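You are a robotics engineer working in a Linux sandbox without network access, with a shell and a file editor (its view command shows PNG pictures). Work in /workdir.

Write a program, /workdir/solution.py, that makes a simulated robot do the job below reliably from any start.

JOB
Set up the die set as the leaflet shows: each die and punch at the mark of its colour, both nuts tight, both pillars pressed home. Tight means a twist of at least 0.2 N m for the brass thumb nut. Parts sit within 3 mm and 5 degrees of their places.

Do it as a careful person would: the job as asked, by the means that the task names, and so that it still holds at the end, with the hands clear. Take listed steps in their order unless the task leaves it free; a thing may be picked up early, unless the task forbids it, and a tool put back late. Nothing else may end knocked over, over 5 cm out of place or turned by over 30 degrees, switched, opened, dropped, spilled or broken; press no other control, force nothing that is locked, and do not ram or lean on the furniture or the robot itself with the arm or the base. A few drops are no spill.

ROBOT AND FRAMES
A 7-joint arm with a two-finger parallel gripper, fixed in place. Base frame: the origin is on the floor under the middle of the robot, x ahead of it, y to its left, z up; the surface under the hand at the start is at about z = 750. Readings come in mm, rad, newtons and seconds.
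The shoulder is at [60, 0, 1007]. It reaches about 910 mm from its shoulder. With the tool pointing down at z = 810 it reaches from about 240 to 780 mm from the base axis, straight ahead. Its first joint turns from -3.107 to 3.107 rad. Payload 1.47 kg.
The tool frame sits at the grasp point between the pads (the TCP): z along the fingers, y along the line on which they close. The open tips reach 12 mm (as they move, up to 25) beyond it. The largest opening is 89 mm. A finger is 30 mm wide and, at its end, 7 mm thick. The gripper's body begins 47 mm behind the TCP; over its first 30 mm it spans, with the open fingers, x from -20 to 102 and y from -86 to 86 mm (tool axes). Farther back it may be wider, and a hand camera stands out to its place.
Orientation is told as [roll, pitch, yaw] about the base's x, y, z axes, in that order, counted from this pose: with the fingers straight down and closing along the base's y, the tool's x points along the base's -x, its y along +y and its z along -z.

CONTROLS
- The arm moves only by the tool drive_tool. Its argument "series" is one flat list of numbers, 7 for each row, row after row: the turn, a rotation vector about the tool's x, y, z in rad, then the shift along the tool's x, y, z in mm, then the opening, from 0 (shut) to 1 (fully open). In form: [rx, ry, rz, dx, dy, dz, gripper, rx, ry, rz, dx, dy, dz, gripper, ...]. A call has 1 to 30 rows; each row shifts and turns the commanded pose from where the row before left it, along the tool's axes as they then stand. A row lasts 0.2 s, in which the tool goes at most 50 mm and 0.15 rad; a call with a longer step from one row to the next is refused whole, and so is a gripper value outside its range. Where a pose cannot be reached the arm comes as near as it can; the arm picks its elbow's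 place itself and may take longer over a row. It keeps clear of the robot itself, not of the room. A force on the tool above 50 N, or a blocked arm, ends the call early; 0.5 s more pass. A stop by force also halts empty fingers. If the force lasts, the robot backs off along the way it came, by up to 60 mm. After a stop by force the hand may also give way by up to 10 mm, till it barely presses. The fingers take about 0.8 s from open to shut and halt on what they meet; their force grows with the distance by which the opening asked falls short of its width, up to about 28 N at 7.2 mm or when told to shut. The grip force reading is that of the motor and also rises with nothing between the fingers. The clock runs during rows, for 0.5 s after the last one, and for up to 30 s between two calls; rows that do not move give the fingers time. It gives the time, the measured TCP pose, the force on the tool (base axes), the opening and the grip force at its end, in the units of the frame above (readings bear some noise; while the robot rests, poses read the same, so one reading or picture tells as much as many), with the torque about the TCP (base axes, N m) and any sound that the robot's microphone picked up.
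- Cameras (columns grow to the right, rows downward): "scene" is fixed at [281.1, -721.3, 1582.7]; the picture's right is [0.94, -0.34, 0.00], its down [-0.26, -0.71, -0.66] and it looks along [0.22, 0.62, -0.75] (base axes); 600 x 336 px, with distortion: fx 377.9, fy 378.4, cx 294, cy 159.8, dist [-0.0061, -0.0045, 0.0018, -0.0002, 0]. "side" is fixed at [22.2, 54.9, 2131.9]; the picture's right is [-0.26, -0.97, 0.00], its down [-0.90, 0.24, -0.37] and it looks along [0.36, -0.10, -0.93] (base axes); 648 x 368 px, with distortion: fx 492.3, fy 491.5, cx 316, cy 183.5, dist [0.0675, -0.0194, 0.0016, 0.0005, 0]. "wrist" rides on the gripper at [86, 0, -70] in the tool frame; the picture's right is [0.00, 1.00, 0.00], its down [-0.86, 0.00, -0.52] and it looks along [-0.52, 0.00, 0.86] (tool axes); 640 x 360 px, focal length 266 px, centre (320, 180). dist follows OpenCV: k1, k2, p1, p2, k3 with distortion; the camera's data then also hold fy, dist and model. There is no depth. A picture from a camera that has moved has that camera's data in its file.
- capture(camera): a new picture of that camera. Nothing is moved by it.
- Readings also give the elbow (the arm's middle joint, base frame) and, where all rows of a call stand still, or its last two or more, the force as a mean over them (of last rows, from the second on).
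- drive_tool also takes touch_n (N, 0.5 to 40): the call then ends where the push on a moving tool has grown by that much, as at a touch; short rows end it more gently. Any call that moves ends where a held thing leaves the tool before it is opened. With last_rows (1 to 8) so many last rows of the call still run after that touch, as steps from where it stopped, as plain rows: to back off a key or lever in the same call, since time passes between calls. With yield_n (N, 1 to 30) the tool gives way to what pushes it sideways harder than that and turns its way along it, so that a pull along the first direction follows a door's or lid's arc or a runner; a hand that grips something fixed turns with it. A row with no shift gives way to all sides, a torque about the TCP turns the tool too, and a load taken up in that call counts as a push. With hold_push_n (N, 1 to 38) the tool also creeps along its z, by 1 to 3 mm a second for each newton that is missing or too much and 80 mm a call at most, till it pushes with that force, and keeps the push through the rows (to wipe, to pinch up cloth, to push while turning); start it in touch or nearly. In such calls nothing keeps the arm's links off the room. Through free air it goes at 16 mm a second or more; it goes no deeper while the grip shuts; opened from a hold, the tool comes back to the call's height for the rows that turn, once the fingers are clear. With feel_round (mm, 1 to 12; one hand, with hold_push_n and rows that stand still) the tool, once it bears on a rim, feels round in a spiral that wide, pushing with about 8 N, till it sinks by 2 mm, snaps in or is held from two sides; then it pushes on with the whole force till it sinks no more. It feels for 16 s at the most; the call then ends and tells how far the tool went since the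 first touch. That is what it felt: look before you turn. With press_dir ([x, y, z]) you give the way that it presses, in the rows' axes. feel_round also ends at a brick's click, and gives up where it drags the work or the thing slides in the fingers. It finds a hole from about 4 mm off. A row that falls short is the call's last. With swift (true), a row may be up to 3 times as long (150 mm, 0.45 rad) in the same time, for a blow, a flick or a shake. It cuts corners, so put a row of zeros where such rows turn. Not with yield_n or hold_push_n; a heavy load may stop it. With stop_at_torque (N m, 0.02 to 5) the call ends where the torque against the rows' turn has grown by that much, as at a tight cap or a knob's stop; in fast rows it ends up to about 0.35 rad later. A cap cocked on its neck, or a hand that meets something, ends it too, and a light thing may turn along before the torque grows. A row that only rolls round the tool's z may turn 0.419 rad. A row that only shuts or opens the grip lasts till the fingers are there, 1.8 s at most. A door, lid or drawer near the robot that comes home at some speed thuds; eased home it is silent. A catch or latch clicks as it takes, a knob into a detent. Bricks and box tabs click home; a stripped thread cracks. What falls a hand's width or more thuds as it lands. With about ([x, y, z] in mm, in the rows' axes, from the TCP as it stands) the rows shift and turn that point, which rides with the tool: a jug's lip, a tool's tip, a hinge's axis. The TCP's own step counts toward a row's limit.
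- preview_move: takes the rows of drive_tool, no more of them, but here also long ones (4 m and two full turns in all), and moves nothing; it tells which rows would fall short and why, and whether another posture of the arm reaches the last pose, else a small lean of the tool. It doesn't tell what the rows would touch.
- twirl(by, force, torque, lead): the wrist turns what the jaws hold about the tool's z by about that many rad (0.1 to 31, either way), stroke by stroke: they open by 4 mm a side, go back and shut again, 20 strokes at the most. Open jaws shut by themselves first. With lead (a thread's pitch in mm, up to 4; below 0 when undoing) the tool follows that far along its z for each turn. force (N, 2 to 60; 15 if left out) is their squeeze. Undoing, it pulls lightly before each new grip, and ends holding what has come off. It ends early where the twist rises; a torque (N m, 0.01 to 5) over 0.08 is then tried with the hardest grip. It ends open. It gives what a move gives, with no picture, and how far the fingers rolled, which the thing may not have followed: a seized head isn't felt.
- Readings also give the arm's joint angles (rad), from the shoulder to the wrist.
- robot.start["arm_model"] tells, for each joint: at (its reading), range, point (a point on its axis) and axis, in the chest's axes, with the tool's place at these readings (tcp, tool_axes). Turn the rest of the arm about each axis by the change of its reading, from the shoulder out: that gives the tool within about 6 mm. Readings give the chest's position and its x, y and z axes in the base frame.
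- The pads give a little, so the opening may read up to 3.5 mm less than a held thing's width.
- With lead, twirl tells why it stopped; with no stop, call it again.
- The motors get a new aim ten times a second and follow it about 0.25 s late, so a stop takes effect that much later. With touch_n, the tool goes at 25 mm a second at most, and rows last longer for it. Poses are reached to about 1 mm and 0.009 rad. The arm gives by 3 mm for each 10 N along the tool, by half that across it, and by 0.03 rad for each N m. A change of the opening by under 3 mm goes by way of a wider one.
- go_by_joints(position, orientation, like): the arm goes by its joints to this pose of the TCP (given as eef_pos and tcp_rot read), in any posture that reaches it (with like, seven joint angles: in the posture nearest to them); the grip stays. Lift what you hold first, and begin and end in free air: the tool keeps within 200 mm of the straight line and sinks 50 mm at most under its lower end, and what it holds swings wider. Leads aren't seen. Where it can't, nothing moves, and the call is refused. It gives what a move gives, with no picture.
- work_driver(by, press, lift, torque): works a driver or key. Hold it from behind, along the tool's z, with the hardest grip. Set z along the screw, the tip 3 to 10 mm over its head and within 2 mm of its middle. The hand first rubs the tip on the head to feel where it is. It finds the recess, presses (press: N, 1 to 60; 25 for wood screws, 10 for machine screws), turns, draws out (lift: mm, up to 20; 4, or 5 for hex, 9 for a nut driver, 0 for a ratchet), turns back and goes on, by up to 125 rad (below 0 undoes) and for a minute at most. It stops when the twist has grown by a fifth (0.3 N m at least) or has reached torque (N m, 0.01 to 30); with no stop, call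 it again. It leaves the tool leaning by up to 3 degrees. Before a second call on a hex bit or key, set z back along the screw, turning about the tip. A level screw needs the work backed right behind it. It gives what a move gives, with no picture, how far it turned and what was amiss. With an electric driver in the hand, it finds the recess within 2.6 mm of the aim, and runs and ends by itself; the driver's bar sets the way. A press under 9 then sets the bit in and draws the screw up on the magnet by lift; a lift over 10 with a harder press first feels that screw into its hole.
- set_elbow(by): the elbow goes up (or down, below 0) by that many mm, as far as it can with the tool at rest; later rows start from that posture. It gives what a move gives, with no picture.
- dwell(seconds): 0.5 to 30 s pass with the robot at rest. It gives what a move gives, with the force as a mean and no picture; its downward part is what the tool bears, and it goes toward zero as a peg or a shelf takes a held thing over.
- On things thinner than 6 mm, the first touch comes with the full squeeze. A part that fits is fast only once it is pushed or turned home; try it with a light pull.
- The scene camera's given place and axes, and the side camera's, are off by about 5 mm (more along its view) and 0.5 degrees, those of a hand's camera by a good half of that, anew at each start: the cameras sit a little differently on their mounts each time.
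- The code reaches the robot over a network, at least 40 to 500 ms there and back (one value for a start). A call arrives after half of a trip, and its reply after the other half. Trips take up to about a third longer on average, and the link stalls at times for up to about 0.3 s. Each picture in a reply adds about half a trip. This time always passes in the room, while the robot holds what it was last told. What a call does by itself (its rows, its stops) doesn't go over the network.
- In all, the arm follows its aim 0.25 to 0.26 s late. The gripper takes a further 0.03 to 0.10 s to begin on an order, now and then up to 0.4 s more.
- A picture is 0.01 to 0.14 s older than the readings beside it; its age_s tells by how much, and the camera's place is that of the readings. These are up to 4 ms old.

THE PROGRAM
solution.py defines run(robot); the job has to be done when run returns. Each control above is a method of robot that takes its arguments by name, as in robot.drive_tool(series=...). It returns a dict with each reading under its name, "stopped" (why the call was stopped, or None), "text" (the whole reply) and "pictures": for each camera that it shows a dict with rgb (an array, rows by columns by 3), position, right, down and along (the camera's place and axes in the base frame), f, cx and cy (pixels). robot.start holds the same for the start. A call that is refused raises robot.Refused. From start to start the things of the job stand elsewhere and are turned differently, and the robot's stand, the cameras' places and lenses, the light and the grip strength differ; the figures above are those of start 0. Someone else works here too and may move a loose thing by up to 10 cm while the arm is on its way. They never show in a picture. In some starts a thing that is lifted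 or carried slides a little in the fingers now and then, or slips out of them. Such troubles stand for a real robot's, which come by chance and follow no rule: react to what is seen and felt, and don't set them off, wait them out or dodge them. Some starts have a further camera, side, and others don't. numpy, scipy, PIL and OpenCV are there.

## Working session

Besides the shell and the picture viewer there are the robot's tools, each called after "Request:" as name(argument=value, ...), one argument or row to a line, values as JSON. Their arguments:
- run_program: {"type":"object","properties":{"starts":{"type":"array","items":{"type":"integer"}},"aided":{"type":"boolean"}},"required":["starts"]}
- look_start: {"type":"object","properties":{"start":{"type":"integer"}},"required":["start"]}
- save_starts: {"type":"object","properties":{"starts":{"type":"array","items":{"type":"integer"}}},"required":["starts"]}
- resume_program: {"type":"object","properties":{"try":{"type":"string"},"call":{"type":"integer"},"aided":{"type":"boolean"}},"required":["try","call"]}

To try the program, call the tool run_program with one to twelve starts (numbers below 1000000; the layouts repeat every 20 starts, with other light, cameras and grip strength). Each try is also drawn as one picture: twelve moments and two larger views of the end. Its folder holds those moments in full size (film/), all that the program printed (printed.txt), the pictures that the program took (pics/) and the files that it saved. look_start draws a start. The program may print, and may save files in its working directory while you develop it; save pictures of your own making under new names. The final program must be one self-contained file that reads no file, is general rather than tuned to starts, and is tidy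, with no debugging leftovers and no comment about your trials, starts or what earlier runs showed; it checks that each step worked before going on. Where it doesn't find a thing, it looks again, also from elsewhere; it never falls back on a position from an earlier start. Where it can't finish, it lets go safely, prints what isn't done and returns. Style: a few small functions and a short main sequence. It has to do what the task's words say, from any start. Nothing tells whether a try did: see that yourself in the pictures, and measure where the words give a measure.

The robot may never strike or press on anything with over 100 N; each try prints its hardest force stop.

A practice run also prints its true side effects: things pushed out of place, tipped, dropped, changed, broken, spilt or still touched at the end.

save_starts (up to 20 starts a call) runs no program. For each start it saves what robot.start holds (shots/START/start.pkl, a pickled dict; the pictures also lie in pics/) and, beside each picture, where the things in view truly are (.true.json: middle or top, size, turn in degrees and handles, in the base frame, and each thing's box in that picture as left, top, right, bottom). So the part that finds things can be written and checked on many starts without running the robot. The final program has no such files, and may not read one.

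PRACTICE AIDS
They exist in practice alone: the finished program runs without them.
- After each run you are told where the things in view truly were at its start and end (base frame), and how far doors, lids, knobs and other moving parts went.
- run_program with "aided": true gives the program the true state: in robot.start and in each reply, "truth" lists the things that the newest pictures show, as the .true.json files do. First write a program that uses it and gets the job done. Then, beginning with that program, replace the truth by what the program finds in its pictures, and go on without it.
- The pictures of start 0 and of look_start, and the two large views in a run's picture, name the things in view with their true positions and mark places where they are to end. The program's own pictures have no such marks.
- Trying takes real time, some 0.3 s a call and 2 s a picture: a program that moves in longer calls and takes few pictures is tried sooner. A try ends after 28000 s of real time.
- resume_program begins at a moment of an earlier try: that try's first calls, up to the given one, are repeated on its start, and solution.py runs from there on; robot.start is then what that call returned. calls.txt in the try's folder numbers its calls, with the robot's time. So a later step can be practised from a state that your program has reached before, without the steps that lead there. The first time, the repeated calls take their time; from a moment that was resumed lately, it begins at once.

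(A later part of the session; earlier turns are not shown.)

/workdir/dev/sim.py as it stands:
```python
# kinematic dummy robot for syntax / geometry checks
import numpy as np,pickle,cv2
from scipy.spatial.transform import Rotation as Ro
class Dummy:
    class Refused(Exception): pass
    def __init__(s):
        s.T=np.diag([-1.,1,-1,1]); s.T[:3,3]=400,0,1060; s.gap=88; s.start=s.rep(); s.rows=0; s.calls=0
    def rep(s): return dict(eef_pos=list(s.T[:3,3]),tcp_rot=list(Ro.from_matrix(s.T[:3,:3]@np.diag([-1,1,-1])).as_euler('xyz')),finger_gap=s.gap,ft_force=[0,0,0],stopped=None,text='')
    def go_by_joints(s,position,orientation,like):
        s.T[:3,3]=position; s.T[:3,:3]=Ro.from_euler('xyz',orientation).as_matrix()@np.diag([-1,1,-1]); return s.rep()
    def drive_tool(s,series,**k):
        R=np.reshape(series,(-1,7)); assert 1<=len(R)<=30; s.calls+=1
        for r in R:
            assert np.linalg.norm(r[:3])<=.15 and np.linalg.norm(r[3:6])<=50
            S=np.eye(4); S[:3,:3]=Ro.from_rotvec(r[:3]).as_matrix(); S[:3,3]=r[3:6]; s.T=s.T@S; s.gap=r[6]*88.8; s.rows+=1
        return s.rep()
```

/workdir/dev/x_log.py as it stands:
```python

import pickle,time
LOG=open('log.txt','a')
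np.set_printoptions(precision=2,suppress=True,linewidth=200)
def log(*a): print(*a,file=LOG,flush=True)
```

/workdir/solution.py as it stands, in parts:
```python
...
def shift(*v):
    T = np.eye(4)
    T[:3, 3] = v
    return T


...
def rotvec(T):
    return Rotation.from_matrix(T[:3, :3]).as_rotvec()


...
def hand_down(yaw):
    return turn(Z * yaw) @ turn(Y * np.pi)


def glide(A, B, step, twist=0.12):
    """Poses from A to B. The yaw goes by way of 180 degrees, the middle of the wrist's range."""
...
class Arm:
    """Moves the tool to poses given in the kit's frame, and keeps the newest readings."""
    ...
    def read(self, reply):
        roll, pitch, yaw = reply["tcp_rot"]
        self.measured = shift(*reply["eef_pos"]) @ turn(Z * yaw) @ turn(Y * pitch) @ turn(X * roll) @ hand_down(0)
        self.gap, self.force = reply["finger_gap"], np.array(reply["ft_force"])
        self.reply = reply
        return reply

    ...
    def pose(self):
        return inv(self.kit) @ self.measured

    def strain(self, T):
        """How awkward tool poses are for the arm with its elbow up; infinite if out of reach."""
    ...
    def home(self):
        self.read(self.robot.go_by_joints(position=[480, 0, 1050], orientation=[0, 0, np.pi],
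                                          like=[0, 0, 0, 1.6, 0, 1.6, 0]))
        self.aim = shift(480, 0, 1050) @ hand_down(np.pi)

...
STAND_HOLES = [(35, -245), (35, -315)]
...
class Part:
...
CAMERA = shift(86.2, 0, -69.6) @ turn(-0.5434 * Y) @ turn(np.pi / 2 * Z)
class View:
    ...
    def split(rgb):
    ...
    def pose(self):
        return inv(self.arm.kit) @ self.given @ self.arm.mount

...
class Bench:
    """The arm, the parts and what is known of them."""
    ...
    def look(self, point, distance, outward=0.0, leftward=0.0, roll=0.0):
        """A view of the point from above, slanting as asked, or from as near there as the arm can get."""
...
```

Request:
run_program(
  starts=[20,26,28],
  aided=true,
)

```text
start 20: the program ran to its end; ended at 264 s after 158 calls; force stops 0; side effects: none; picture: runs/011_start20/film.png
truly, at the start (base frame, mm): red die middle [478.0, 194.0, 777.0], turned 62.0 degrees; stripper sleeve middle [748.0, 326.0, 762.0], turned -49.0 degrees; red punch middle [666.0, 170.0, 771.0], turned -23.0 degrees; yellow die middle [488.0, 75.0, 777.0], turned -6.0 degrees; stripper sleeve middle [742.0, 113.0, 774.0], turned 130.0 degrees; yellow punch middle [581.0, 328.0, 776.0], turned -116.0 degrees; green die middle [430.0, 251.0, 762.0], turned 90.0 degrees; stripper sleeve middle [644.0, 221.0, 774.0], turned -15.0 degrees; green punch middle [673.0, 104.0, 788.0], turned 75.0 degrees; blue die middle [544.0, 159.0, 777.0], turned -168.0 degrees; stripper sleeve middle [684.0, 317.0, 762.0], turned 65.0 degrees; blue punch middle [697.0, 215.0, 788.0], turned -90.0 degrees; guide plate middle [524.0, -377.0, 778.0], turned -90.0 degrees; spacer ring middle [432.0, -378.0, 759.0], turned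 30.0 degrees; spacer ring middle [446.0, -164.0, 759.0], turned -55.0 degrees; striker plate middle [524.0, -95.0, 791.0], turned -90.0 degrees
truly, at the end (base frame, mm): red die middle [478.0, 194.0, 777.0], turned 62.0 degrees; stripper sleeve middle [748.0, 326.0, 762.0], turned -49.0 degrees; red punch middle [666.0, 170.0, 771.0], turned -23.0 degrees; yellow die middle [488.0, 75.0, 777.0], turned -6.0 degrees; stripper sleeve middle [742.0, 113.0, 774.0], turned 130.0 degrees; yellow punch middle [581.0, 328.0, 776.0], turned -116.0 degrees; green die middle [430.0, 251.0, 762.0], turned 90.0 degrees; stripper sleeve middle [644.0, 221.0, 774.0], turned -15.0 degrees; green punch middle [673.0, 104.0, 788.0], turned 75.0 degrees; blue die middle [544.0, 159.0, 777.0], turned -168.0 degrees; stripper sleeve middle [684.0, 317.0, 762.0], turned 65.0 degrees; blue punch middle [697.0, 215.0, 788.0], turned -90.0 degrees; guide plate middle [524.0, -377.0, 778.0], turned -90.0 degrees; spacer ring middle [432.0, -378.0, 759.0], turned 30.0 degrees; spacer ring middle [446.0, -164.0, 759.0], turned -55.0 degrees; striker plate middle [524.0, -95.0, 791.0], turned -90.0 degrees

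start 26: the program crashed; ended at 52 s after 27 calls; force stops 0; side effects: none; picture: runs/011_start26/film.png
truly, at the start (base frame, mm): red die middle [531.0, 244.0, 777.0], turned -91.0 degrees; stripper sleeve middle [591.0, 200.0, 774.0], turned 48.0 degrees; red punch middle [667.0, 166.0, 771.0], turned 3.0 degrees; yellow die middle [437.0, 74.0, 762.0], turned -88.0 degrees; stripper sleeve middle [692.0, 374.0, 762.0], turned 61.0 degrees; yellow punch middle [623.0, 380.0, 764.0], turned -114.0 degrees; green die middle [602.0, 303.0, 777.0], turned -85.0 degrees; stripper sleeve middle [507.0, 162.0, 774.0], turned 73.0 degrees; green punch middle [726.0, 148.0, 788.0], turned -142.0 degrees; blue die middle [441.0, 186.0, 763.0], turned -89.0 degrees; stripper sleeve middle [643.0, 307.0, 774.0], turned -180.0 degrees; blue punch middle [657.0, 246.0, 788.0], turned 11.0 degrees; guide plate middle [524.0, -327.0, 778.0], turned -90.0 degrees; spacer ring middle [449.0, -86.0, 759.0], turned 74.0 degrees; spacer ring middle [475.0, -133.0, 771.0], turned 172.0 degrees; striker plate middle [524.0, -45.0, 791.0], turned -90.0 degrees
truly, at the end (base frame, mm): red die middle [531.0, 244.0, 777.0], turned -91.0 degrees; stripper sleeve middle [591.0, 200.0, 774.0], turned 48.0 degrees; red punch middle [667.0, 166.0, 771.0], turned 3.0 degrees; yellow die middle [437.0, 74.0, 762.0], turned -88.0 degrees; stripper sleeve middle [692.0, 374.0, 762.0], turned 61.0 degrees; yellow punch middle [623.0, 380.0, 764.0], turned -114.0 degrees; green die middle [602.0, 303.0, 777.0], turned -85.0 degrees; stripper sleeve middle [507.0, 162.0, 774.0], turned 73.0 degrees; green punch middle [726.0, 148.0, 788.0], turned -142.0 degrees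; blue die middle [441.0, 186.0, 763.0], turned -89.0 degrees; stripper sleeve middle [643.0, 307.0, 774.0], turned -180.0 degrees; blue punch middle [657.0, 246.0, 788.0], turned 11.0 degrees; guide plate middle [524.0, -327.0, 778.0], turned -90.0 degrees; spacer ring middle [449.0, -86.0, 759.0], turned 74.0 degrees; spacer ring middle [475.0, -133.0, 771.0], turned 172.0 degrees; striker plate middle [524.0, -45.0, 791.0], turned -90.0 degrees
Traceback (most recent call last):
  File "solution.py", line 691, in run
    tag[0]='survey'; W+=b.overview()
                        ~~~~~~~~~~^^
  File "solution.py", line 670, in overview
    return [self.look(np.array([x + offset / 2, y + offset, 0]), 300, slant) for x, slant, ys in rows for y in ys]
            ~~~~~~~~~^^^^^^^^^^^^^^^^^^^^^^^^^^^^^^^^^^^^^^^^^^^^^^^^^^^^^^^
  File "solution.py", line 665, in look
    self.travel(tools[cost.argmin()], room)
    ~~~~~~~~~~~^^^^^^^^^^^^^^^^^^^^^^^^^^^^
  File "solution.py", line 643, in travel
    if not arm.move(*up, down[0], step=25 if len(load) else 40):
           ~~~~~~~~^^^^^^^^^^^^^^^^^^^^^^^^^^^^^^^^^^^^^^^^^^^^
  File "solution.py", line 153, in move
    raise Trouble("the arm fell short")
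<run_path>.Trouble: the arm fell short

start 28: the program crashed; ended at 58 s after 27 calls; force stops 0; side effects: none; picture: runs/011_start28/film.png
truly, at the start (base frame, mm): red die middle [631.0, 268.0, 777.0], turned -42.0 degrees; stripper sleeve middle [549.0, -163.0, 774.0], turned 30.0 degrees; red punch middle [651.0, 163.0, 771.0], turned -144.0 degrees; yellow die middle [554.0, 139.0, 777.0], turned 20.0 degrees; stripper sleeve middle [439.0, 138.0, 762.0], turned -132.0 degrees; yellow punch middle [697.0, 363.0, 776.0], turned 138.0 degrees; green die middle [568.0, 349.0, 777.0], turned -179.0 degrees; stripper sleeve middle [644.0, 325.0, 774.0], turned -170.0 degrees; green punch middle [740.0, 138.0, 788.0], turned 69.0 degrees; blue die middle [527.0, 210.0, 777.0], turned -90.0 degrees; stripper sleeve middle [750.0, 302.0, 774.0], turned -147.0 degrees; blue punch middle [788.0, 227.0, 776.0], turned -93.0 degrees; guide plate middle [524.0, -327.0, 778.0], turned -90.0 degrees; spacer ring middle [435.0, -8.0, 759.0], turned 74.0 degrees; spacer ring middle [661.0, -272.0, 771.0], turned 111.0 degrees; striker plate middle [457.0, -86.0, 782.0], turned 10.0 degrees
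truly, at the end (base frame, mm): red die middle [631.0, 268.0, 777.0], turned -42.0 degrees; stripper sleeve middle [549.0, -163.0, 774.0], turned 30.0 degrees; red punch middle [651.0, 163.0, 771.0], turned -144.0 degrees; yellow die middle [554.0, 139.0, 777.0], turned 20.0 degrees; stripper sleeve middle [439.0, 138.0, 762.0], turned -132.0 degrees; yellow punch middle [697.0, 363.0, 776.0], turned 138.0 degrees; green die middle [568.0, 349.0, 777.0], turned -179.0 degrees; stripper sleeve middle [644.0, 325.0, 774.0], turned -170.0 degrees; green punch middle [740.0, 138.0, 788.0], turned 69.0 degrees; blue die middle [527.0, 210.0, 777.0], turned -90.0 degrees; stripper sleeve middle [750.0, 302.0, 774.0], turned -147.0 degrees; blue punch middle [788.0, 227.0, 776.0], turned -93.0 degrees; guide plate middle [524.0, -327.0, 778.0], turned -90.0 degrees; spacer ring middle [435.0, -8.0, 759.0], turned 74.0 degrees; spacer ring middle [661.0, -272.0, 771.0], turned 111.0 degrees; striker plate middle [457.0, -86.0, 782.0], turned 10.0 degrees
Traceback (most recent call last):
  File "solution.py", line 691, in run
    tag[0]='survey'; W+=b.overview()
                        ~~~~~~~~~~^^
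  File "solution.py", line 670, in overview
    return [self.look(np.array([x + offset / 2, y + offset, 0]), 300, slant) for x, slant, ys in rows for y in ys]
            ~~~~~~~~~^^^^^^^^^^^^^^^^^^^^^^^^^^^^^^^^^^^^^^^^^^^^^^^^^^^^^^^
  File "solution.py", line 665, in look
    self.travel(tools[cost.argmin()], room)
    ~~~~~~~~~~~^^^^^^^^^^^^^^^^^^^^^^^^^^^^
  File "solution.py", line 643, in travel
    if not arm.move(*up, down[0], step=25 if len(load) else 40):
           ~~~~~~~~^^^^^^^^^^^^^^^^^^^^^^^^^^^^^^^^^^^^^^^^^^^^
  File "solution.py", line 153, in move
    raise Trouble("the arm fell short")
<run_path>.Trouble: the arm fell short
```

```bash
cd /workdir && head -24 runs/011_start20/log.txt; wc -l runs/011_start20/log.txt; tail -4 runs/011_start26/log.txt;  tail -4 runs/011_start28/log.txt
python - <<'E'
import sys,time,os; sys.path.insert(0,'/workdir/dev'); os.chdir('/workdir/tmp')
exec(open('/workdir/solution.py').read())
from sim import *
Arm.raise_elbow=lambda s:0
r=Dummy(); b=Bench(r); a=b.arm; a.home()
def snap(): C=a.pose@CAMERA; print(a.measured[:3,3].round(),a.pose[:3,2],'cam',C[:3,3].round(),a.strain(a.pose).round(2),r.rows,r.calls)
b.snap=snap;a.kit=shift(662,-45,750)
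b.parts=[Part('pillar','dark',shift(x,y,14)) for x,y in STAND_HOLES]
for y in (120,280,440): b.look(np.array([70,y,0]),300)
E
```

```text
elbow 41.3 [-0.3, 0.681, -0.41, 1.353, 0.379, 0.716, -0.213] [265.0, -87.2, 1204.5] [   8.   -317.27  198.7 ]
   -> 42.6 [-0.445, 0.649, -0.204, 1.365, 0.188, 0.688, -0.113] [251.2, -105.0, 1210.0] [   7.09 -317.77  198.  ] None
elbow 88.7 [-0.429, 0.44, -0.374, 1.592, 0.206, 0.885, -0.127] [205.5, -88.5, 1248.9] [-125.31 -337.98  209.3 ]
   -> 89.8 [-0.429, 0.438, -0.374, 1.593, 0.206, 0.885, -0.127] [200.6, -88.6, 1252.5] [-125.21 -337.58  209.4 ] None
elbow 94.1 [-0.426, 0.197, -0.447, 1.848, 0.099, 1.049, -0.075] [143.4, -61.8, 1282.6] [-244.14 -304.06  213.2 ]
   -> 95.3 [-0.426, 0.199, -0.447, 1.847, 0.099, 1.051, -0.075] [146.3, -62.9, 1284.1] [-243.74 -304.27  213.1 ] None
elbow 128.8 [-0.543, 0.478, 0.667, 1.93, 0.339, 0.67, -0.401] [225.1, -59.9, 1247.2] [-27.95 206.48 120.34]
   -> 130.1 [-0.335, 0.426, 0.435, 1.918, 0.504, 0.71, -0.51] [222.1, -34.3, 1255.2] [-27.95 206.78 120.44] None
elbow 135.4 [-0.007, -0.202, 0.503, 2.597, -0.668, 0.702, 0.749] [44.2, 23.8, 1302.9] [-228.95  206.84  125.44]
   -> 136.6 [-0.007, -0.201, 0.503, 2.595, -0.667, 0.702, 0.747] [47.9, 25.1, 1302.8] [-228.65  206.94  125.34] None
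elbow 151.5 [0.475, 0.375, 0.354, 1.932, -0.859, 0.878, 0.728] [188.3, 87.8, 1263.3] [-146.57  437.97  123.74]
   -> 152.6 [0.475, 0.375, 0.354, 1.934, -0.859, 0.876, 0.73] [188.3, 87.8, 1263.3] [-146.57  437.87  123.64] None
elbow 157.2 [0.037, 0.201, 0.497, 2.306, -0.333, 0.211, 0.251] [163.5, 30.1, 1286.6] [-137.01  387.76  124.74]
   -> 158.4 [0.037, 0.201, 0.497, 2.304, -0.333, 0.213, 0.251] [163.5, 30.1, 1286.6] [-137.01  387.76  124.74] None
elbow 163.0 [-0.428, 0.489, 0.838, 1.984, 0.236, 0.656, -0.339] [230.0, -35.8, 1250.4] [-94.43 356.23 124.64]
   -> 164.2 [-0.298, 0.436, 0.693, 1.976, 0.365, 0.679, -0.426] [223.2, -16.8, 1254.4] [-94.23 355.93 124.64] None
elbow 169.8 [0.0, -0.223, 0.906, 2.567, -0.564, 0.653, 0.668] [23.1, 41.8, 1300.0] [-297.83  358.79  124.84]
   -> 170.9 [0.0, -0.223, 0.906, 2.566, -0.562, 0.653, 0.667] [24.9, 42.7, 1297.1] [-297.53  358.79  124.94] None
elbow 175.8 [0.169, -0.173, 0.431, 2.548, 0.131, 0.586, -0.098] [52.8, 21.6, 1306.7] [-260.66  326.36  126.64]
   -> 176.9 [0.169, -0.173, 0.433, 2.548, 0.129, 0.586, -0.096] [52.8, 21.6, 1306.7] [-260.96  326.36  126.44] None
elbow 213.0 [-0.646, 0.127, -0.422, 2.253, 0.829, 0.792, -0.791] [114.4, -69.0, 1291.0] [-296.73 -284.21  125.54]
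   -> 214.2 [-0.646, 0.126, -0.422, 2.255, 0.829, 0.791, -0.789] [114.4, -69.0, 1291.0] [-296.63 -284.01  125.64] None
elbow 220.6 [-0.555, -0.168, 0.487, 2.541, -0.579, 0.796, 0.667] [72.7, 19.8, 1304.0] [-231.22  -10.66  126.14]
   -> 221.7 [-0.555, -0.168, 0.487, 2.541, -0.579, 0.796, 0.665] [72.7, 19.8, 1304.0] [-231.32  -10.96  126.14] None
26 runs/011_start20/log.txt
elbow 39.1 [-0.291, 0.712, -0.384, 1.23, 0.323, 0.894, -0.161] [273.7, -84.3, 1196.5] [  21.98 -330.11  203.9 ]
   -> 40.3 [-0.457, 0.682, -0.127, 1.237, 0.108, 0.869, -0.056] [259.0, -104.8, 1201.2] [  21.78 -330.51  204.9 ] None
elbow 42.4 [-0.265, 0.693, -0.41, 1.271, 0.339, 0.876, -0.178] [269.0, -78.6, 1203.1] [  21.16 -330.06  203.6 ]
   -> 43.8 [-0.379, 0.667, -0.237, 1.278, 0.194, 0.857, -0.105] [260.7, -93.8, 1205.7] [  21.16 -329.96  203.5 ] None
[676.  69. 954.] [ 0.35  0.04 -0.94] cam [ 70. 120. 300.] 0.0 12 2
[679. 216. 954.] [ 0.33  0.12 -0.94] cam [ 70. 280. 300.] 0.0 22 4
[684. 367. 954.] [ 0.3   0.18 -0.94] cam [ 70. 440. 300.] 0.0 32 6
```

```bash
cd /workdir && cat > dev/x_cmd.py <<'E'

def run(robot):
    a=Arm(robot); a.kit=shift(662,5,750)
    def probe(name):
        kept,meas=a.aim.copy(),a.measured.copy()
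        log(name,'meas-kept',(meas-kept)[:3,3],rotvec(meas@inv(kept))*1000,[l for l in a.reply['text'].split('\n') if 'command' in l])
        for p in ((-150,400,220),(-100,300,200),(-150,-400,220),(-100,-300,200)):
            path=[a.aim]+glide(a.aim,a.kit@shift(*p)@hand_down(np.pi+.1),40); path+=path[-1:]*2
            rows=[[*rotvec(S),*S[:3,3],.1] for S in (inv(A)@B for A,B in zip(path,path[1:]))]
            a.read(robot.drive_tool(series=np.ravel(rows).tolist())); a.aim=path[-1]; alt=meas@inv(kept)@a.aim
            log('    kept',(a.measured-a.aim)[:3,3],(rotvec(a.measured@inv(a.aim))*1000).round(),' reset',(a.measured-alt)[:3,3],(rotvec(a.measured@inv(alt))*1000).round())
        if norm((a.measured-alt)[:3,3])<norm((a.measured-a.aim)[:3,3]): a.aim=alt
    a.home(); probe('home')
    for by in (-40,300):
        a.read(robot.set_elbow(by=by)); probe('elbow')
    a.read(robot.dwell(seconds=.5)); probe('dwell')
    a.read(robot.drive_tool(series=[0,0,0,0,0,0,.1]*3,hold_push_n=2)); probe('push')
    try: a.read(robot.twirl(by=.5)); probe('twirl')
    except robot.Refused as e: log(e)
    log(robot.preview_move(series=[0,0,0,600,0,0,.1]))
    log(robot.preview_move(series=[0,0,0,60,0,0,.1]))
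E
cat dev/p[0-9]*.py dev/x_log.py dev/x_cmd.py > solution.py
```

```text
(no output)
```

Request:
run_program(
  starts=[26],
  aided=true,
)

```text
start 26: the program ran to its end; ended at 89 s after 32 calls; force stops 0; side effects: none; picture: runs/012_start26/film.png
truly, at the start (base frame, mm): red die middle [531.0, 244.0, 777.0], turned -91.0 degrees; stripper sleeve middle [591.0, 200.0, 774.0], turned 48.0 degrees; red punch middle [667.0, 166.0, 771.0], turned 3.0 degrees; yellow die middle [437.0, 74.0, 762.0], turned -88.0 degrees; stripper sleeve middle [692.0, 374.0, 762.0], turned 61.0 degrees; yellow punch middle [623.0, 380.0, 764.0], turned -114.0 degrees; green die middle [602.0, 303.0, 777.0], turned -85.0 degrees; stripper sleeve middle [507.0, 162.0, 774.0], turned 73.0 degrees; green punch middle [726.0, 148.0, 788.0], turned -142.0 degrees; blue die middle [441.0, 186.0, 763.0], turned -89.0 degrees; stripper sleeve middle [643.0, 307.0, 774.0], turned -180.0 degrees; blue punch middle [657.0, 246.0, 788.0], turned 11.0 degrees; guide plate middle [524.0, -327.0, 778.0], turned -90.0 degrees; spacer ring middle [449.0, -86.0, 759.0], turned 74.0 degrees; spacer ring middle [475.0, -133.0, 771.0], turned 172.0 degrees; striker plate middle [524.0, -45.0, 791.0], turned -90.0 degrees
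truly, at the end (base frame, mm): red die middle [531.0, 244.0, 777.0], turned -91.0 degrees; stripper sleeve middle [591.0, 200.0, 774.0], turned 48.0 degrees; red punch middle [667.0, 166.0, 771.0], turned 3.0 degrees; yellow die middle [437.0, 74.0, 762.0], turned -88.0 degrees; stripper sleeve middle [692.0, 374.0, 762.0], turned 61.0 degrees; yellow punch middle [623.0, 380.0, 764.0], turned -114.0 degrees; green die middle [602.0, 303.0, 777.0], turned -85.0 degrees; stripper sleeve middle [507.0, 162.0, 774.0], turned 73.0 degrees; green punch middle [726.0, 148.0, 788.0], turned -142.0 degrees; blue die middle [441.0, 186.0, 763.0], turned -89.0 degrees; stripper sleeve middle [643.0, 307.0, 774.0], turned -180.0 degrees; blue punch middle [657.0, 246.0, 788.0], turned 11.0 degrees; guide plate middle [524.0, -327.0, 778.0], turned -90.0 degrees; spacer ring middle [449.0, -86.0, 759.0], turned 74.0 degrees; spacer ring middle [475.0, -133.0, 771.0], turned 172.0 degrees; striker plate middle [524.0, -45.0, 791.0], turned -90.0 degrees
```

```bash
cd /workdir && cut -c1-500 runs/012*/log.txt
```

```text
home meas-kept [ 0.3 -0.2 -0.7] [-0.01  4.    5.59] []
    kept [-2.4  1.  -0.9] [-0.  0. -0.]  reset [-0.11  1.03 -0.07] [ 0. -4. -6.]
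    kept [ 1.   1.3 -1.6] [-0.  0. -2.]  reset [ 2.81  1.05 -0.57] [ 0. -4. -8.]
    kept [ 2.   0.1 -1.7] [-0.  0. -2.]  reset [-0.19  0.12 -0.87] [ 0. -4. -8.]
    kept [3.4 1.  1.8] [-0.  0. -0.]  reset [1.85 0.74 2.83] [ 0. -4. -6.]
elbow meas-kept [1.55 1.54 1.93] [ 0.01 -4.   -4.  ] []
    kept [3.5 1.6 2. ] [ 0. -2. -4.]  reset [-0.77 -0.14  0.26] [ 0.  2. -0.]
    kept [1.  0.5 0.2] [ 0. -2. -4.]  reset [-2.95 -1.04 -1.73] [ 0.  2. -0.]
    kept [-2.   3.1  1.4] [ 0. -2. -4.]  reset [-3.07  1.35 -0.32] [ 0.  2. -0.]
    kept [-1.2  3.7 -0.2] [-2. -2. -4.]  reset [-2.75  2.15 -2.12] [-2.  2. -0.]
elbow meas-kept [-1.3  3.8  0.4] [-1.8  -2.19 -4.41] []
    kept [2.1 1.4 0.1] [ 0. -4. -2.]  reset [ 0.36 -2.65  1.06] [ 2. -2.  2.]
    kept [ 3.7 -0.4  3.1] [ 0. -2. -5.]  reset [ 2.35 -4.19  3.77] [ 2.  0. -1.]
    kept [1.  4.9 0.8] [ 0. -4. -5.]  reset [2.78 0.84 0.33] [ 2. -2. -1.]
    kept [ 0.7  4.  -1. ] [-2. -2. -5.]  reset [ 2.   0.2 -1.4] [ 0.  0. -1.]
dwell meas-kept [ 2.  -0.  -1.3] [ 1.99  0.19 -1.  ] []
    kept [0.9 3.  2.7] [-2. -4. -5.]  reset [-1.8   2.99  2.6 ] [-4. -4. -4.]
    kept [ 1.7 -2.4  0.5] [ 3.  1. -5.]  reset [-0.89 -2.4   0.61] [ 1.  1. -4.]
    kept [2.9 0.9 1. ] [ 3.  1. -5.]  reset [1.   0.89 2.5 ] [ 1.  1. -4.]
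    kept [ 3.6  0.1 -1.3] [ 2.  1. -5.]  reset [1.6  0.1  0.01] [-0.  1. -4.]
push meas-kept [ 1.6  -0.1  -3.79] [ 0.9   1.1  -4.41] []
    kept [ 2.   2.6 -1.9] [ 2.  1. -5.]  reset [-2.72  2.5   1.21] [ 1.  0. -1.]
    kept [-0.2  1.2 -5.7] [ 3.  1. -5.]  reset [-4.45  1.3  -2.45] [ 2.  0. -1.]
    kept [ 2.  -1.8 -3.5] [ 3.  1. -5.]  reset [ 0.81 -1.91  0.32] [ 2.  0. -1.]
    kept [ 1.8  0.  -2.3] [ 2.  1. -5.]  reset [0.19 0.09 1.49] [ 1.  0. -1.]
twirl meas-kept [ 0.09 -0.01  1.49] [ 1.99  0.18 -1.  ] []
    kept [ 0.1 -2.1  1.2] [2. 2. 2.]  reset [-0.7  -2.09 -1.69] [-0.  2.  3.]
    kept [-1.4  2.2  3.8] [2. 2. 2.]  reset [-2.09  2.22  1.12] [-0.  2.  3.]
    kept [ 0.   1.2 -1.9] [2. 2. 2.]  reset [ 0.   1.2 -3.2] [-0.  2.  3.]
    kept [ 2.2  1.1 -0.8] [2. 2. 2.]  reset [ 2.1   1.11 -2.29] [-0.  2.  3.]
{'stopped': None, 'text': 'would fall short: row 1 (row 1: the arm is stretched; short by 466.0 mm and 0.0 rad; no clear posture reaches the last pose from here)', 'would fall short': 'row 1 (row 1: the arm is stretched; short by 466.0 mm and 0.0 rad; no clear posture reaches the last pose from here)', 'truth': [{'name': 'red die', 'centre': [531.0, 244.0, 777.0], 'size': [25.0, 25.0, 30.0], 'yaw': -91.0, 'tilt': 0, 'foot_top_z': [762.0, 792.0]}, {'name': 'stripper sleeve', 'centre': [591.0, 200
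{'stopped': None, 'text': 'every row is in reach', 'every row is in reach': '', 'truth': [{'name': 'red die', 'centre': [531.0, 244.0, 777.0], 'size': [25.0, 25.0, 30.0], 'yaw': -91.0, 'tilt': 0, 'foot_top_z': [762.0, 792.0]}, {'name': 'stripper sleeve', 'centre': [591.0, 200.0, 774.0], 'size': [22.0, 22.0, 24.0], 'yaw': 48.0, 'tilt': 0, 'foot_top_z': [762.0, 786.0]}, {'name': 'red punch', 'centre': [667.0, 166.0, 771.0], 'size': [24.0, 24.0, 53.0], 'yaw': 3.0, 'tilt': 79, 'foot_top_z': [753.0, 
```

```bash
cd /workdir && cat > dev/x_cmd.py <<'E'

def run(robot):
    a=Arm(robot); a.kit=shift(662,5,750); a.home()
    def go(p,step=40,rest=2,**k):
        path=[a.aim]+glide(a.aim,a.kit@shift(*p)@hand_down(np.pi),step); path+=path[-1:]*rest
        rows=[[*rotvec(S),*S[:3,3],.1] for S in (inv(A)@B for A,B in zip(path,path[1:]))]
        a.read(robot.drive_tool(series=np.ravel(rows).tolist(),**k)); a.aim=path[-1]
        return np.r_[(a.measured-a.aim)[:3,3],rotvec(a.measured@inv(a.aim))*1000]
    def show(name,E): 
        log(name)
        for i,r in enumerate(np.array(E).T): log('   ',' '.join(f'{v:4.1f}' if i<3 else f'{v:4.0f}' for v in r))
    P=np.array([-50.,0,200])
    show('still',[go(P) for i in range(8)])
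    show('x .4 steps',[go(P+X*.4*i) for i in range(20)])
    show('y 10 to fro',[go(P+Y*10*(i%2)) for i in range(12)])
    show('y 100 to fro',[go(P+Y*100*(i%2)) for i in range(12)])
    show('y 100 to fro slow',[go(P+Y*100*(i%2),8) for i in range(12)])
    show('y 100 to fro rest 8',[go(P+Y*100*(i%2),40,8) for i in range(12)])
    show('z 30 touch',[go(P+Z*30*(i%2),3,touch_n=6) for i in range(12)])
E
cat dev/p[0-9]*.py dev/x_log.py dev/x_cmd.py > solution.py
```

```text
(no output)
```

Request:
run_program(
  starts=[26],
  aided=true,
)

```text
start 26: the program crashed; ended at 157 s after 78 calls; force stops 0; side effects: none; picture: runs/013_start26/film.png
truly, at the start (base frame, mm): red die middle [531.0, 244.0, 777.0], turned -91.0 degrees; stripper sleeve middle [591.0, 200.0, 774.0], turned 48.0 degrees; red punch middle [667.0, 166.0, 771.0], turned 3.0 degrees; yellow die middle [437.0, 74.0, 762.0], turned -88.0 degrees; stripper sleeve middle [692.0, 374.0, 762.0], turned 61.0 degrees; yellow punch middle [623.0, 380.0, 764.0], turned -114.0 degrees; green die middle [602.0, 303.0, 777.0], turned -85.0 degrees; stripper sleeve middle [507.0, 162.0, 774.0], turned 73.0 degrees; green punch middle [726.0, 148.0, 788.0], turned -142.0 degrees; blue die middle [441.0, 186.0, 763.0], turned -89.0 degrees; stripper sleeve middle [643.0, 307.0, 774.0], turned -180.0 degrees; blue punch middle [657.0, 246.0, 788.0], turned 11.0 degrees; guide plate middle [524.0, -327.0, 778.0], turned -90.0 degrees; spacer ring middle [449.0, -86.0, 759.0], turned 74.0 degrees; spacer ring middle [475.0, -133.0, 771.0], turned 172.0 degrees; striker plate middle [524.0, -45.0, 791.0], turned -90.0 degrees
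truly, at the end (base frame, mm): red die middle [531.0, 244.0, 777.0], turned -91.0 degrees; stripper sleeve middle [591.0, 200.0, 774.0], turned 48.0 degrees; red punch middle [667.0, 166.0, 771.0], turned 3.0 degrees; yellow die middle [437.0, 74.0, 762.0], turned -88.0 degrees; stripper sleeve middle [692.0, 374.0, 762.0], turned 61.0 degrees; yellow punch middle [623.0, 380.0, 764.0], turned -114.0 degrees; green die middle [602.0, 303.0, 777.0], turned -85.0 degrees; stripper sleeve middle [507.0, 162.0, 774.0], turned 73.0 degrees; green punch middle [726.0, 148.0, 788.0], turned -142.0 degrees; blue die middle [441.0, 186.0, 763.0], turned -89.0 degrees; stripper sleeve middle [643.0, 307.0, 774.0], turned -180.0 degrees; blue punch middle [657.0, 246.0, 788.0], turned 11.0 degrees; guide plate middle [524.0, -327.0, 778.0], turned -90.0 degrees; spacer ring middle [449.0, -86.0, 759.0], turned 74.0 degrees; spacer ring middle [475.0, -133.0, 771.0], turned 172.0 degrees; striker plate middle [524.0, -45.0, 791.0], turned -90.0 degrees
Traceback (most recent call last):
  File "solution.py", line 697, in run
    show('z 30 touch',[go(P+Z*30*(i%2),3,touch_n=6) for i in range(12)])
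                       ~~^^^^^^^^^^^^^^^^^^^^^^^^^^
  File "solution.py", line 685, in go
    a.read(robot.drive_tool(series=np.ravel(rows).tolist(),**k)); a.aim=path[-1]
           ~~~~~~~~~~~~~~~~^^^^^^^^^^^^^^^^^^^^^^^^^^^^^^^^^^^^
Refused: series must be a list of 7 to 210 entries
```

```bash
cd /workdir && cut -c1-500 runs/013*/log.txt
```

```text
still
     1.4  1.3  1.3  1.3  1.3  1.3  1.3  1.3
    -0.6 -0.6 -0.6 -0.6 -0.6 -0.6 -0.6 -0.6
     1.9  2.0  1.9  1.9  1.9  1.9  1.9  1.9
      -2   -2   -2   -2   -2   -2   -2   -2
       2    2    2    2    2    2    2    2
       2    2    2    2    2    2    2    2
x .4 steps
     1.3  0.9  1.2  0.8  0.4  0.0 -0.3  0.7  0.3 -0.1 -0.5 -0.3  0.3 -0.2  0.0 -0.4  0.4  0.0 -0.4  0.1
    -0.6 -0.5  0.2  0.2  0.2  0.0  0.0  0.1  0.2  0.2  0.2  1.0  0.1  1.4  0.7  0.7  0.9  0.9  0.9 -0.1
     1.9  0.7  0.8  0.8  0.8 -0.2 -0.1  0.0  0.0  0.0  0.0  0.0 -0.2  0.9  0.0 -0.1 -0.1 -0.1 -0.1 -0.1
      -2   -2   -2   -2   -2   -2   -2   -2   -2   -2   -2   -2   -2   -2   -2   -2   -2   -2   -2   -2
       2    2    2    2    2    2    2    2    2    2    2    2    2    2    2    2    2    2    2    2
       2    2    2    2    2    2    2   -0    2    2    2    2    2    2    2    2    2    2    2   -0
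y 10 to fro
    -0.9 -0.6 -1.3 -1.4 -0.7 -0.5 -0.4 -1.8 -1.1 -1.8 -1.3 -1.6
     1.1 -0.5  1.0  1.5  0.4  1.0  1.0 -0.4 -0.4 -0.8 -0.1  0.0
    -0.2 -0.1 -0.3 -1.3 -0.9  0.0 -1.4 -1.2 -1.6 -1.3 -1.5 -0.1
      -2   -2   -2   -2   -2   -2   -2   -2   -2   -2   -2   -2
       2    2    2    2    2    2    2    2    2    2    2    2
       2    2    2    2   -0    2    2    2    2    2   -0    2
y 100 to fro
    -1.2  0.8 -1.0 -1.1 -1.4  1.4  1.6 -1.2 -2.2 -1.2  2.2  1.8
    -1.1  1.0  0.0 -2.0 -0.8  1.0  2.2  3.0  0.8  0.4  1.0  2.0
    -0.1  0.7 -0.4  0.0  1.0  1.6  0.3 -0.1 -2.3 -1.4  0.4  1.8
      -2   -2   -2   -3   -2   -2   -2   -3   -2   -3   -2   -2
       2    2    2    2    2    2    2    2    2    2    2    2
      -0    2   -0   -0    2    2    2    2   -0    2    2    2
y 100 to fro slow
     0.3 -0.2 -0.1 -1.0  0.3 -0.2  0.4 -0.4  0.1  0.9 -0.7 -0.3
    -0.5 -0.6 -0.4 -0.1 -0.1  0.1 -1.1 -0.5  0.6 -1.1  0.4 -0.6
    -0.6  0.0 -0.6 -1.3  0.1 -1.5  0.1  0.2 -0.2 -0.7  0.1 -0.5
      -2   -2   -2   -2   -2   -2   -2   -2   -2   -2   -2   -2
       2    2    2    2    2    2    2    2    2    2    2    2
      -0    2    2    2   -0    2   -0    2    2    2    2    2
y 100 to fro rest 8
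    -0.7 -0.3 -0.3 -0.3 -2.5  1.0  0.0  2.4  1.8  2.4  0.0  3.1
     2.4  1.4 -0.5  0.5  0.8 -0.9  0.0 -0.2  1.2  2.5  1.0  0.8
     0.1 -1.0  1.5 -1.9 -0.7 -1.1 -1.4  0.2  0.7 -1.7 -0.8  0.0
      -2   -2   -2   -2   -2   -2   -2   -2   -2   -2   -2   -2
       2    2    2    2    2    2    2    2    2    2    2    2
       2    2    2    2   -0    2    2    2    2    2    2    2
```

```bash
cd /workdir && ls -la . dev tmp runs | head -150
```

```text
.:
total 72
drwxr-xr-x  8 agent agent  4096 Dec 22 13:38 .
drwxr-xr-x 22 root  root   4096 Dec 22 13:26 ..
drwxr-xr-x  2 agent agent  4096 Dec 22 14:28 dev
drwxr-xr-x  2 agent agent  4096 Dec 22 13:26 pics
drwxr-xr-x 35 agent agent  4096 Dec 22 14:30 runs
drwxr-xr-x 22 agent agent  4096 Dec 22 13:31 shots
-rw-r--r--  1 agent agent 32957 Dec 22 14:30 solution.py
drwxr-xr-x  3 agent agent  4096 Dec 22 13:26 start0
drwxr-xr-x  2 agent agent  4096 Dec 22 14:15 tmp

dev:
total 100
drwxr-xr-x 2 agent agent 4096 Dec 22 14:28 .
drwxr-xr-x 8 agent agent 4096 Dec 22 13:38 ..
-rw-r--r-- 1 agent agent 5711 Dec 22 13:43 collect.py
-rw-r--r-- 1 agent agent  451 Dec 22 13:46 data.py
-rw-r--r-- 1 agent agent 1193 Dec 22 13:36 geo.py
-rw-r--r-- 1 agent agent 1648 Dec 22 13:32 lib0.py
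-rw-r--r-- 1 agent agent  629 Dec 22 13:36 mont.py
-rw-r--r-- 1 agent agent  577 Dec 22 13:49 off.py
-rw-r--r-- 1 agent agent 5832 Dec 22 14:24 p1_arm.py
-rw-r--r-- 1 agent agent 5994 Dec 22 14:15 p2_kit.py
-rw-r--r-- 1 agent agent 9181 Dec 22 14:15 p3_see.py
-rw-r--r-- 1 agent agent 3003 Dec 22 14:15 p4_find.py
-rw-r--r-- 1 agent agent 5353 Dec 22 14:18 p5_plan.py
-rw-r--r-- 1 agent agent 2363 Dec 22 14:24 p6_cell.py
-rw-r--r-- 1 agent agent 1008 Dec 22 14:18 sim.py
-rw-r--r-- 1 agent agent 1083 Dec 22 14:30 x_cmd.py
-rw-r--r-- 1 agent agent 1278 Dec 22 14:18 x_collect.py
-rw-r--r-- 1 agent agent  148 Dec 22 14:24 x_log.py
-rw-r--r-- 1 agent agent 3495 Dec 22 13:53 x_phys.py

runs:
total 140
drwxr-xr-x 35 agent agent 4096 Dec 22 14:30 .
drwxr-xr-x  8 agent agent 4096 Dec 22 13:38 ..
drwxr-xr-x  3 agent agent 4096 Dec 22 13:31 002_start1
drwxr-xr-x  4 agent agent 4096 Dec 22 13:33 003_start0
drwxr-xr-x  4 agent agent 4096 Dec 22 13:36 004_start0
drwxr-xr-x  4 agent agent 4096 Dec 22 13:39 005_start0
drwxr-xr-x  4 agent agent 4096 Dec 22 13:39 005_start3
drwxr-xr-x  4 agent agent 4096 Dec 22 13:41 006_start0
drwxr-xr-x  4 agent agent 4096 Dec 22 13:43 007_start7
drwxr-xr-x  4 agent agent 4096 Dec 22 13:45 008_start13
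drwxr-xr-x  4 agent agent 4096 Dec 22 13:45 008_start14
drwxr-xr-x  4 agent agent 4096 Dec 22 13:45 008_start17
drwxr-xr-x  4 agent agent 4096 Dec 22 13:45 008_start18
drwxr-xr-x  4 agent agent 4096 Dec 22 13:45 008_start19
drwxr-xr-x  4 agent agent 4096 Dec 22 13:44 008_start2
drwxr-xr-x  4 agent agent 4096 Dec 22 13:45 008_start3
drwxr-xr-x  4 agent agent 4096 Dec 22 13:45 008_start5
drwxr-xr-x  4 agent agent 4096 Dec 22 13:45 008_start6
drwxr-xr-x  4 agent agent 4096 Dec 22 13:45 008_start8
drwxr-xr-x  4 agent agent 4096 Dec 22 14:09 009_start2
drwxr-xr-x  4 agent agent 4096 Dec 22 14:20 010_start20
drwxr-xr-x  4 agent agent 4096 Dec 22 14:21 010_start21
drwxr-xr-x  4 agent agent 4096 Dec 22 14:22 010_start22
drwxr-xr-x  4 agent agent 4096 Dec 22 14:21 010_start23
drwxr-xr-x  4 agent agent 4096 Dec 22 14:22 010_start24
drwxr-xr-x  4 agent agent 4096 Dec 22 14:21 010_start25
drwxr-xr-x  4 agent agent 4096 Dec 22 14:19 010_start26
drwxr-xr-x  4 agent agent 4096 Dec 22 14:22 010_start27
drwxr-xr-x  4 agent agent 4096 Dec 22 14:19 010_start28
drwxr-xr-x  4 agent agent 4096 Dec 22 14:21 010_start29
drwxr-xr-x  4 agent agent 4096 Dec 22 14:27 011_start20
drwxr-xr-x  4 agent agent 4096 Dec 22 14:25 011_start26
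drwxr-xr-x  4 agent agent 4096 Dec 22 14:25 011_start28
drwxr-xr-x  4 agent agent 4096 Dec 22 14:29 012_start26
drwxr-xr-x  4 agent agent 4096 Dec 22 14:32 013_start26

tmp:
total 10132
drwxr-xr-x 2 agent agent    4096 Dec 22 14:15 .
drwxr-xr-x 8 agent agent    4096 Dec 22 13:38 ..
-rw-r--r-- 1 agent agent 2570789 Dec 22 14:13 a.png
-rw-r--r-- 1 agent agent 2234871 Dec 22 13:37 b.png
-rw-r--r-- 1 agent agent     444 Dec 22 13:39 c.py
-rw-r--r-- 1 agent agent    1485 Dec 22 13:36 cal.py
-rw-r--r-- 1 agent agent     184 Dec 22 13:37 he0.npy
-rw-r--r-- 1 agent agent     943 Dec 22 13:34 kin.py
-rw-r--r-- 1 agent agent       0 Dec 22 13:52 log.txt
-rw-r--r-- 1 agent agent     823 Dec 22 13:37 o.py
-rw-r--r-- 1 agent agent    5977 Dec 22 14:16 o1.txt
-rw-r--r-- 1 agent agent     776 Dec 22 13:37 o2.py
-rw-r--r-- 1 agent agent    5518 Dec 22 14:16 o2.txt
-rw-r--r-- 1 agent agent    1775 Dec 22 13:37 o3.py
-rw-r--r-- 1 agent agent    1613 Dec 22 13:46 sp.py
-rw-r--r-- 1 agent agent     646 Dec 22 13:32 sum.py
-rw-r--r-- 1 agent agent   28821 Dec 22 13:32 sum.txt
-rw-r--r-- 1 agent agent     398 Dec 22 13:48 t1.py
-rw-r--r-- 1 agent agent     420 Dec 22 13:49 t2.py
-rw-r--r-- 1 agent agent    1257 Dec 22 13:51 t3.py
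-rw-r--r-- 1 agent agent     552 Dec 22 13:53 t4.py
-rw-r--r-- 1 agent agent     734 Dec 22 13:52 t5.py
-rw-r--r-- 1 agent agent    1043 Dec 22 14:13 t6.py
-rw-r--r-- 1 agent agent    1278 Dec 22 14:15 t7.py
-rw-r--r-- 1 agent agent 2725656 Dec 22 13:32 w0.png
-rw-r--r-- 1 agent agent 2714053 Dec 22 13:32 w10.png
```

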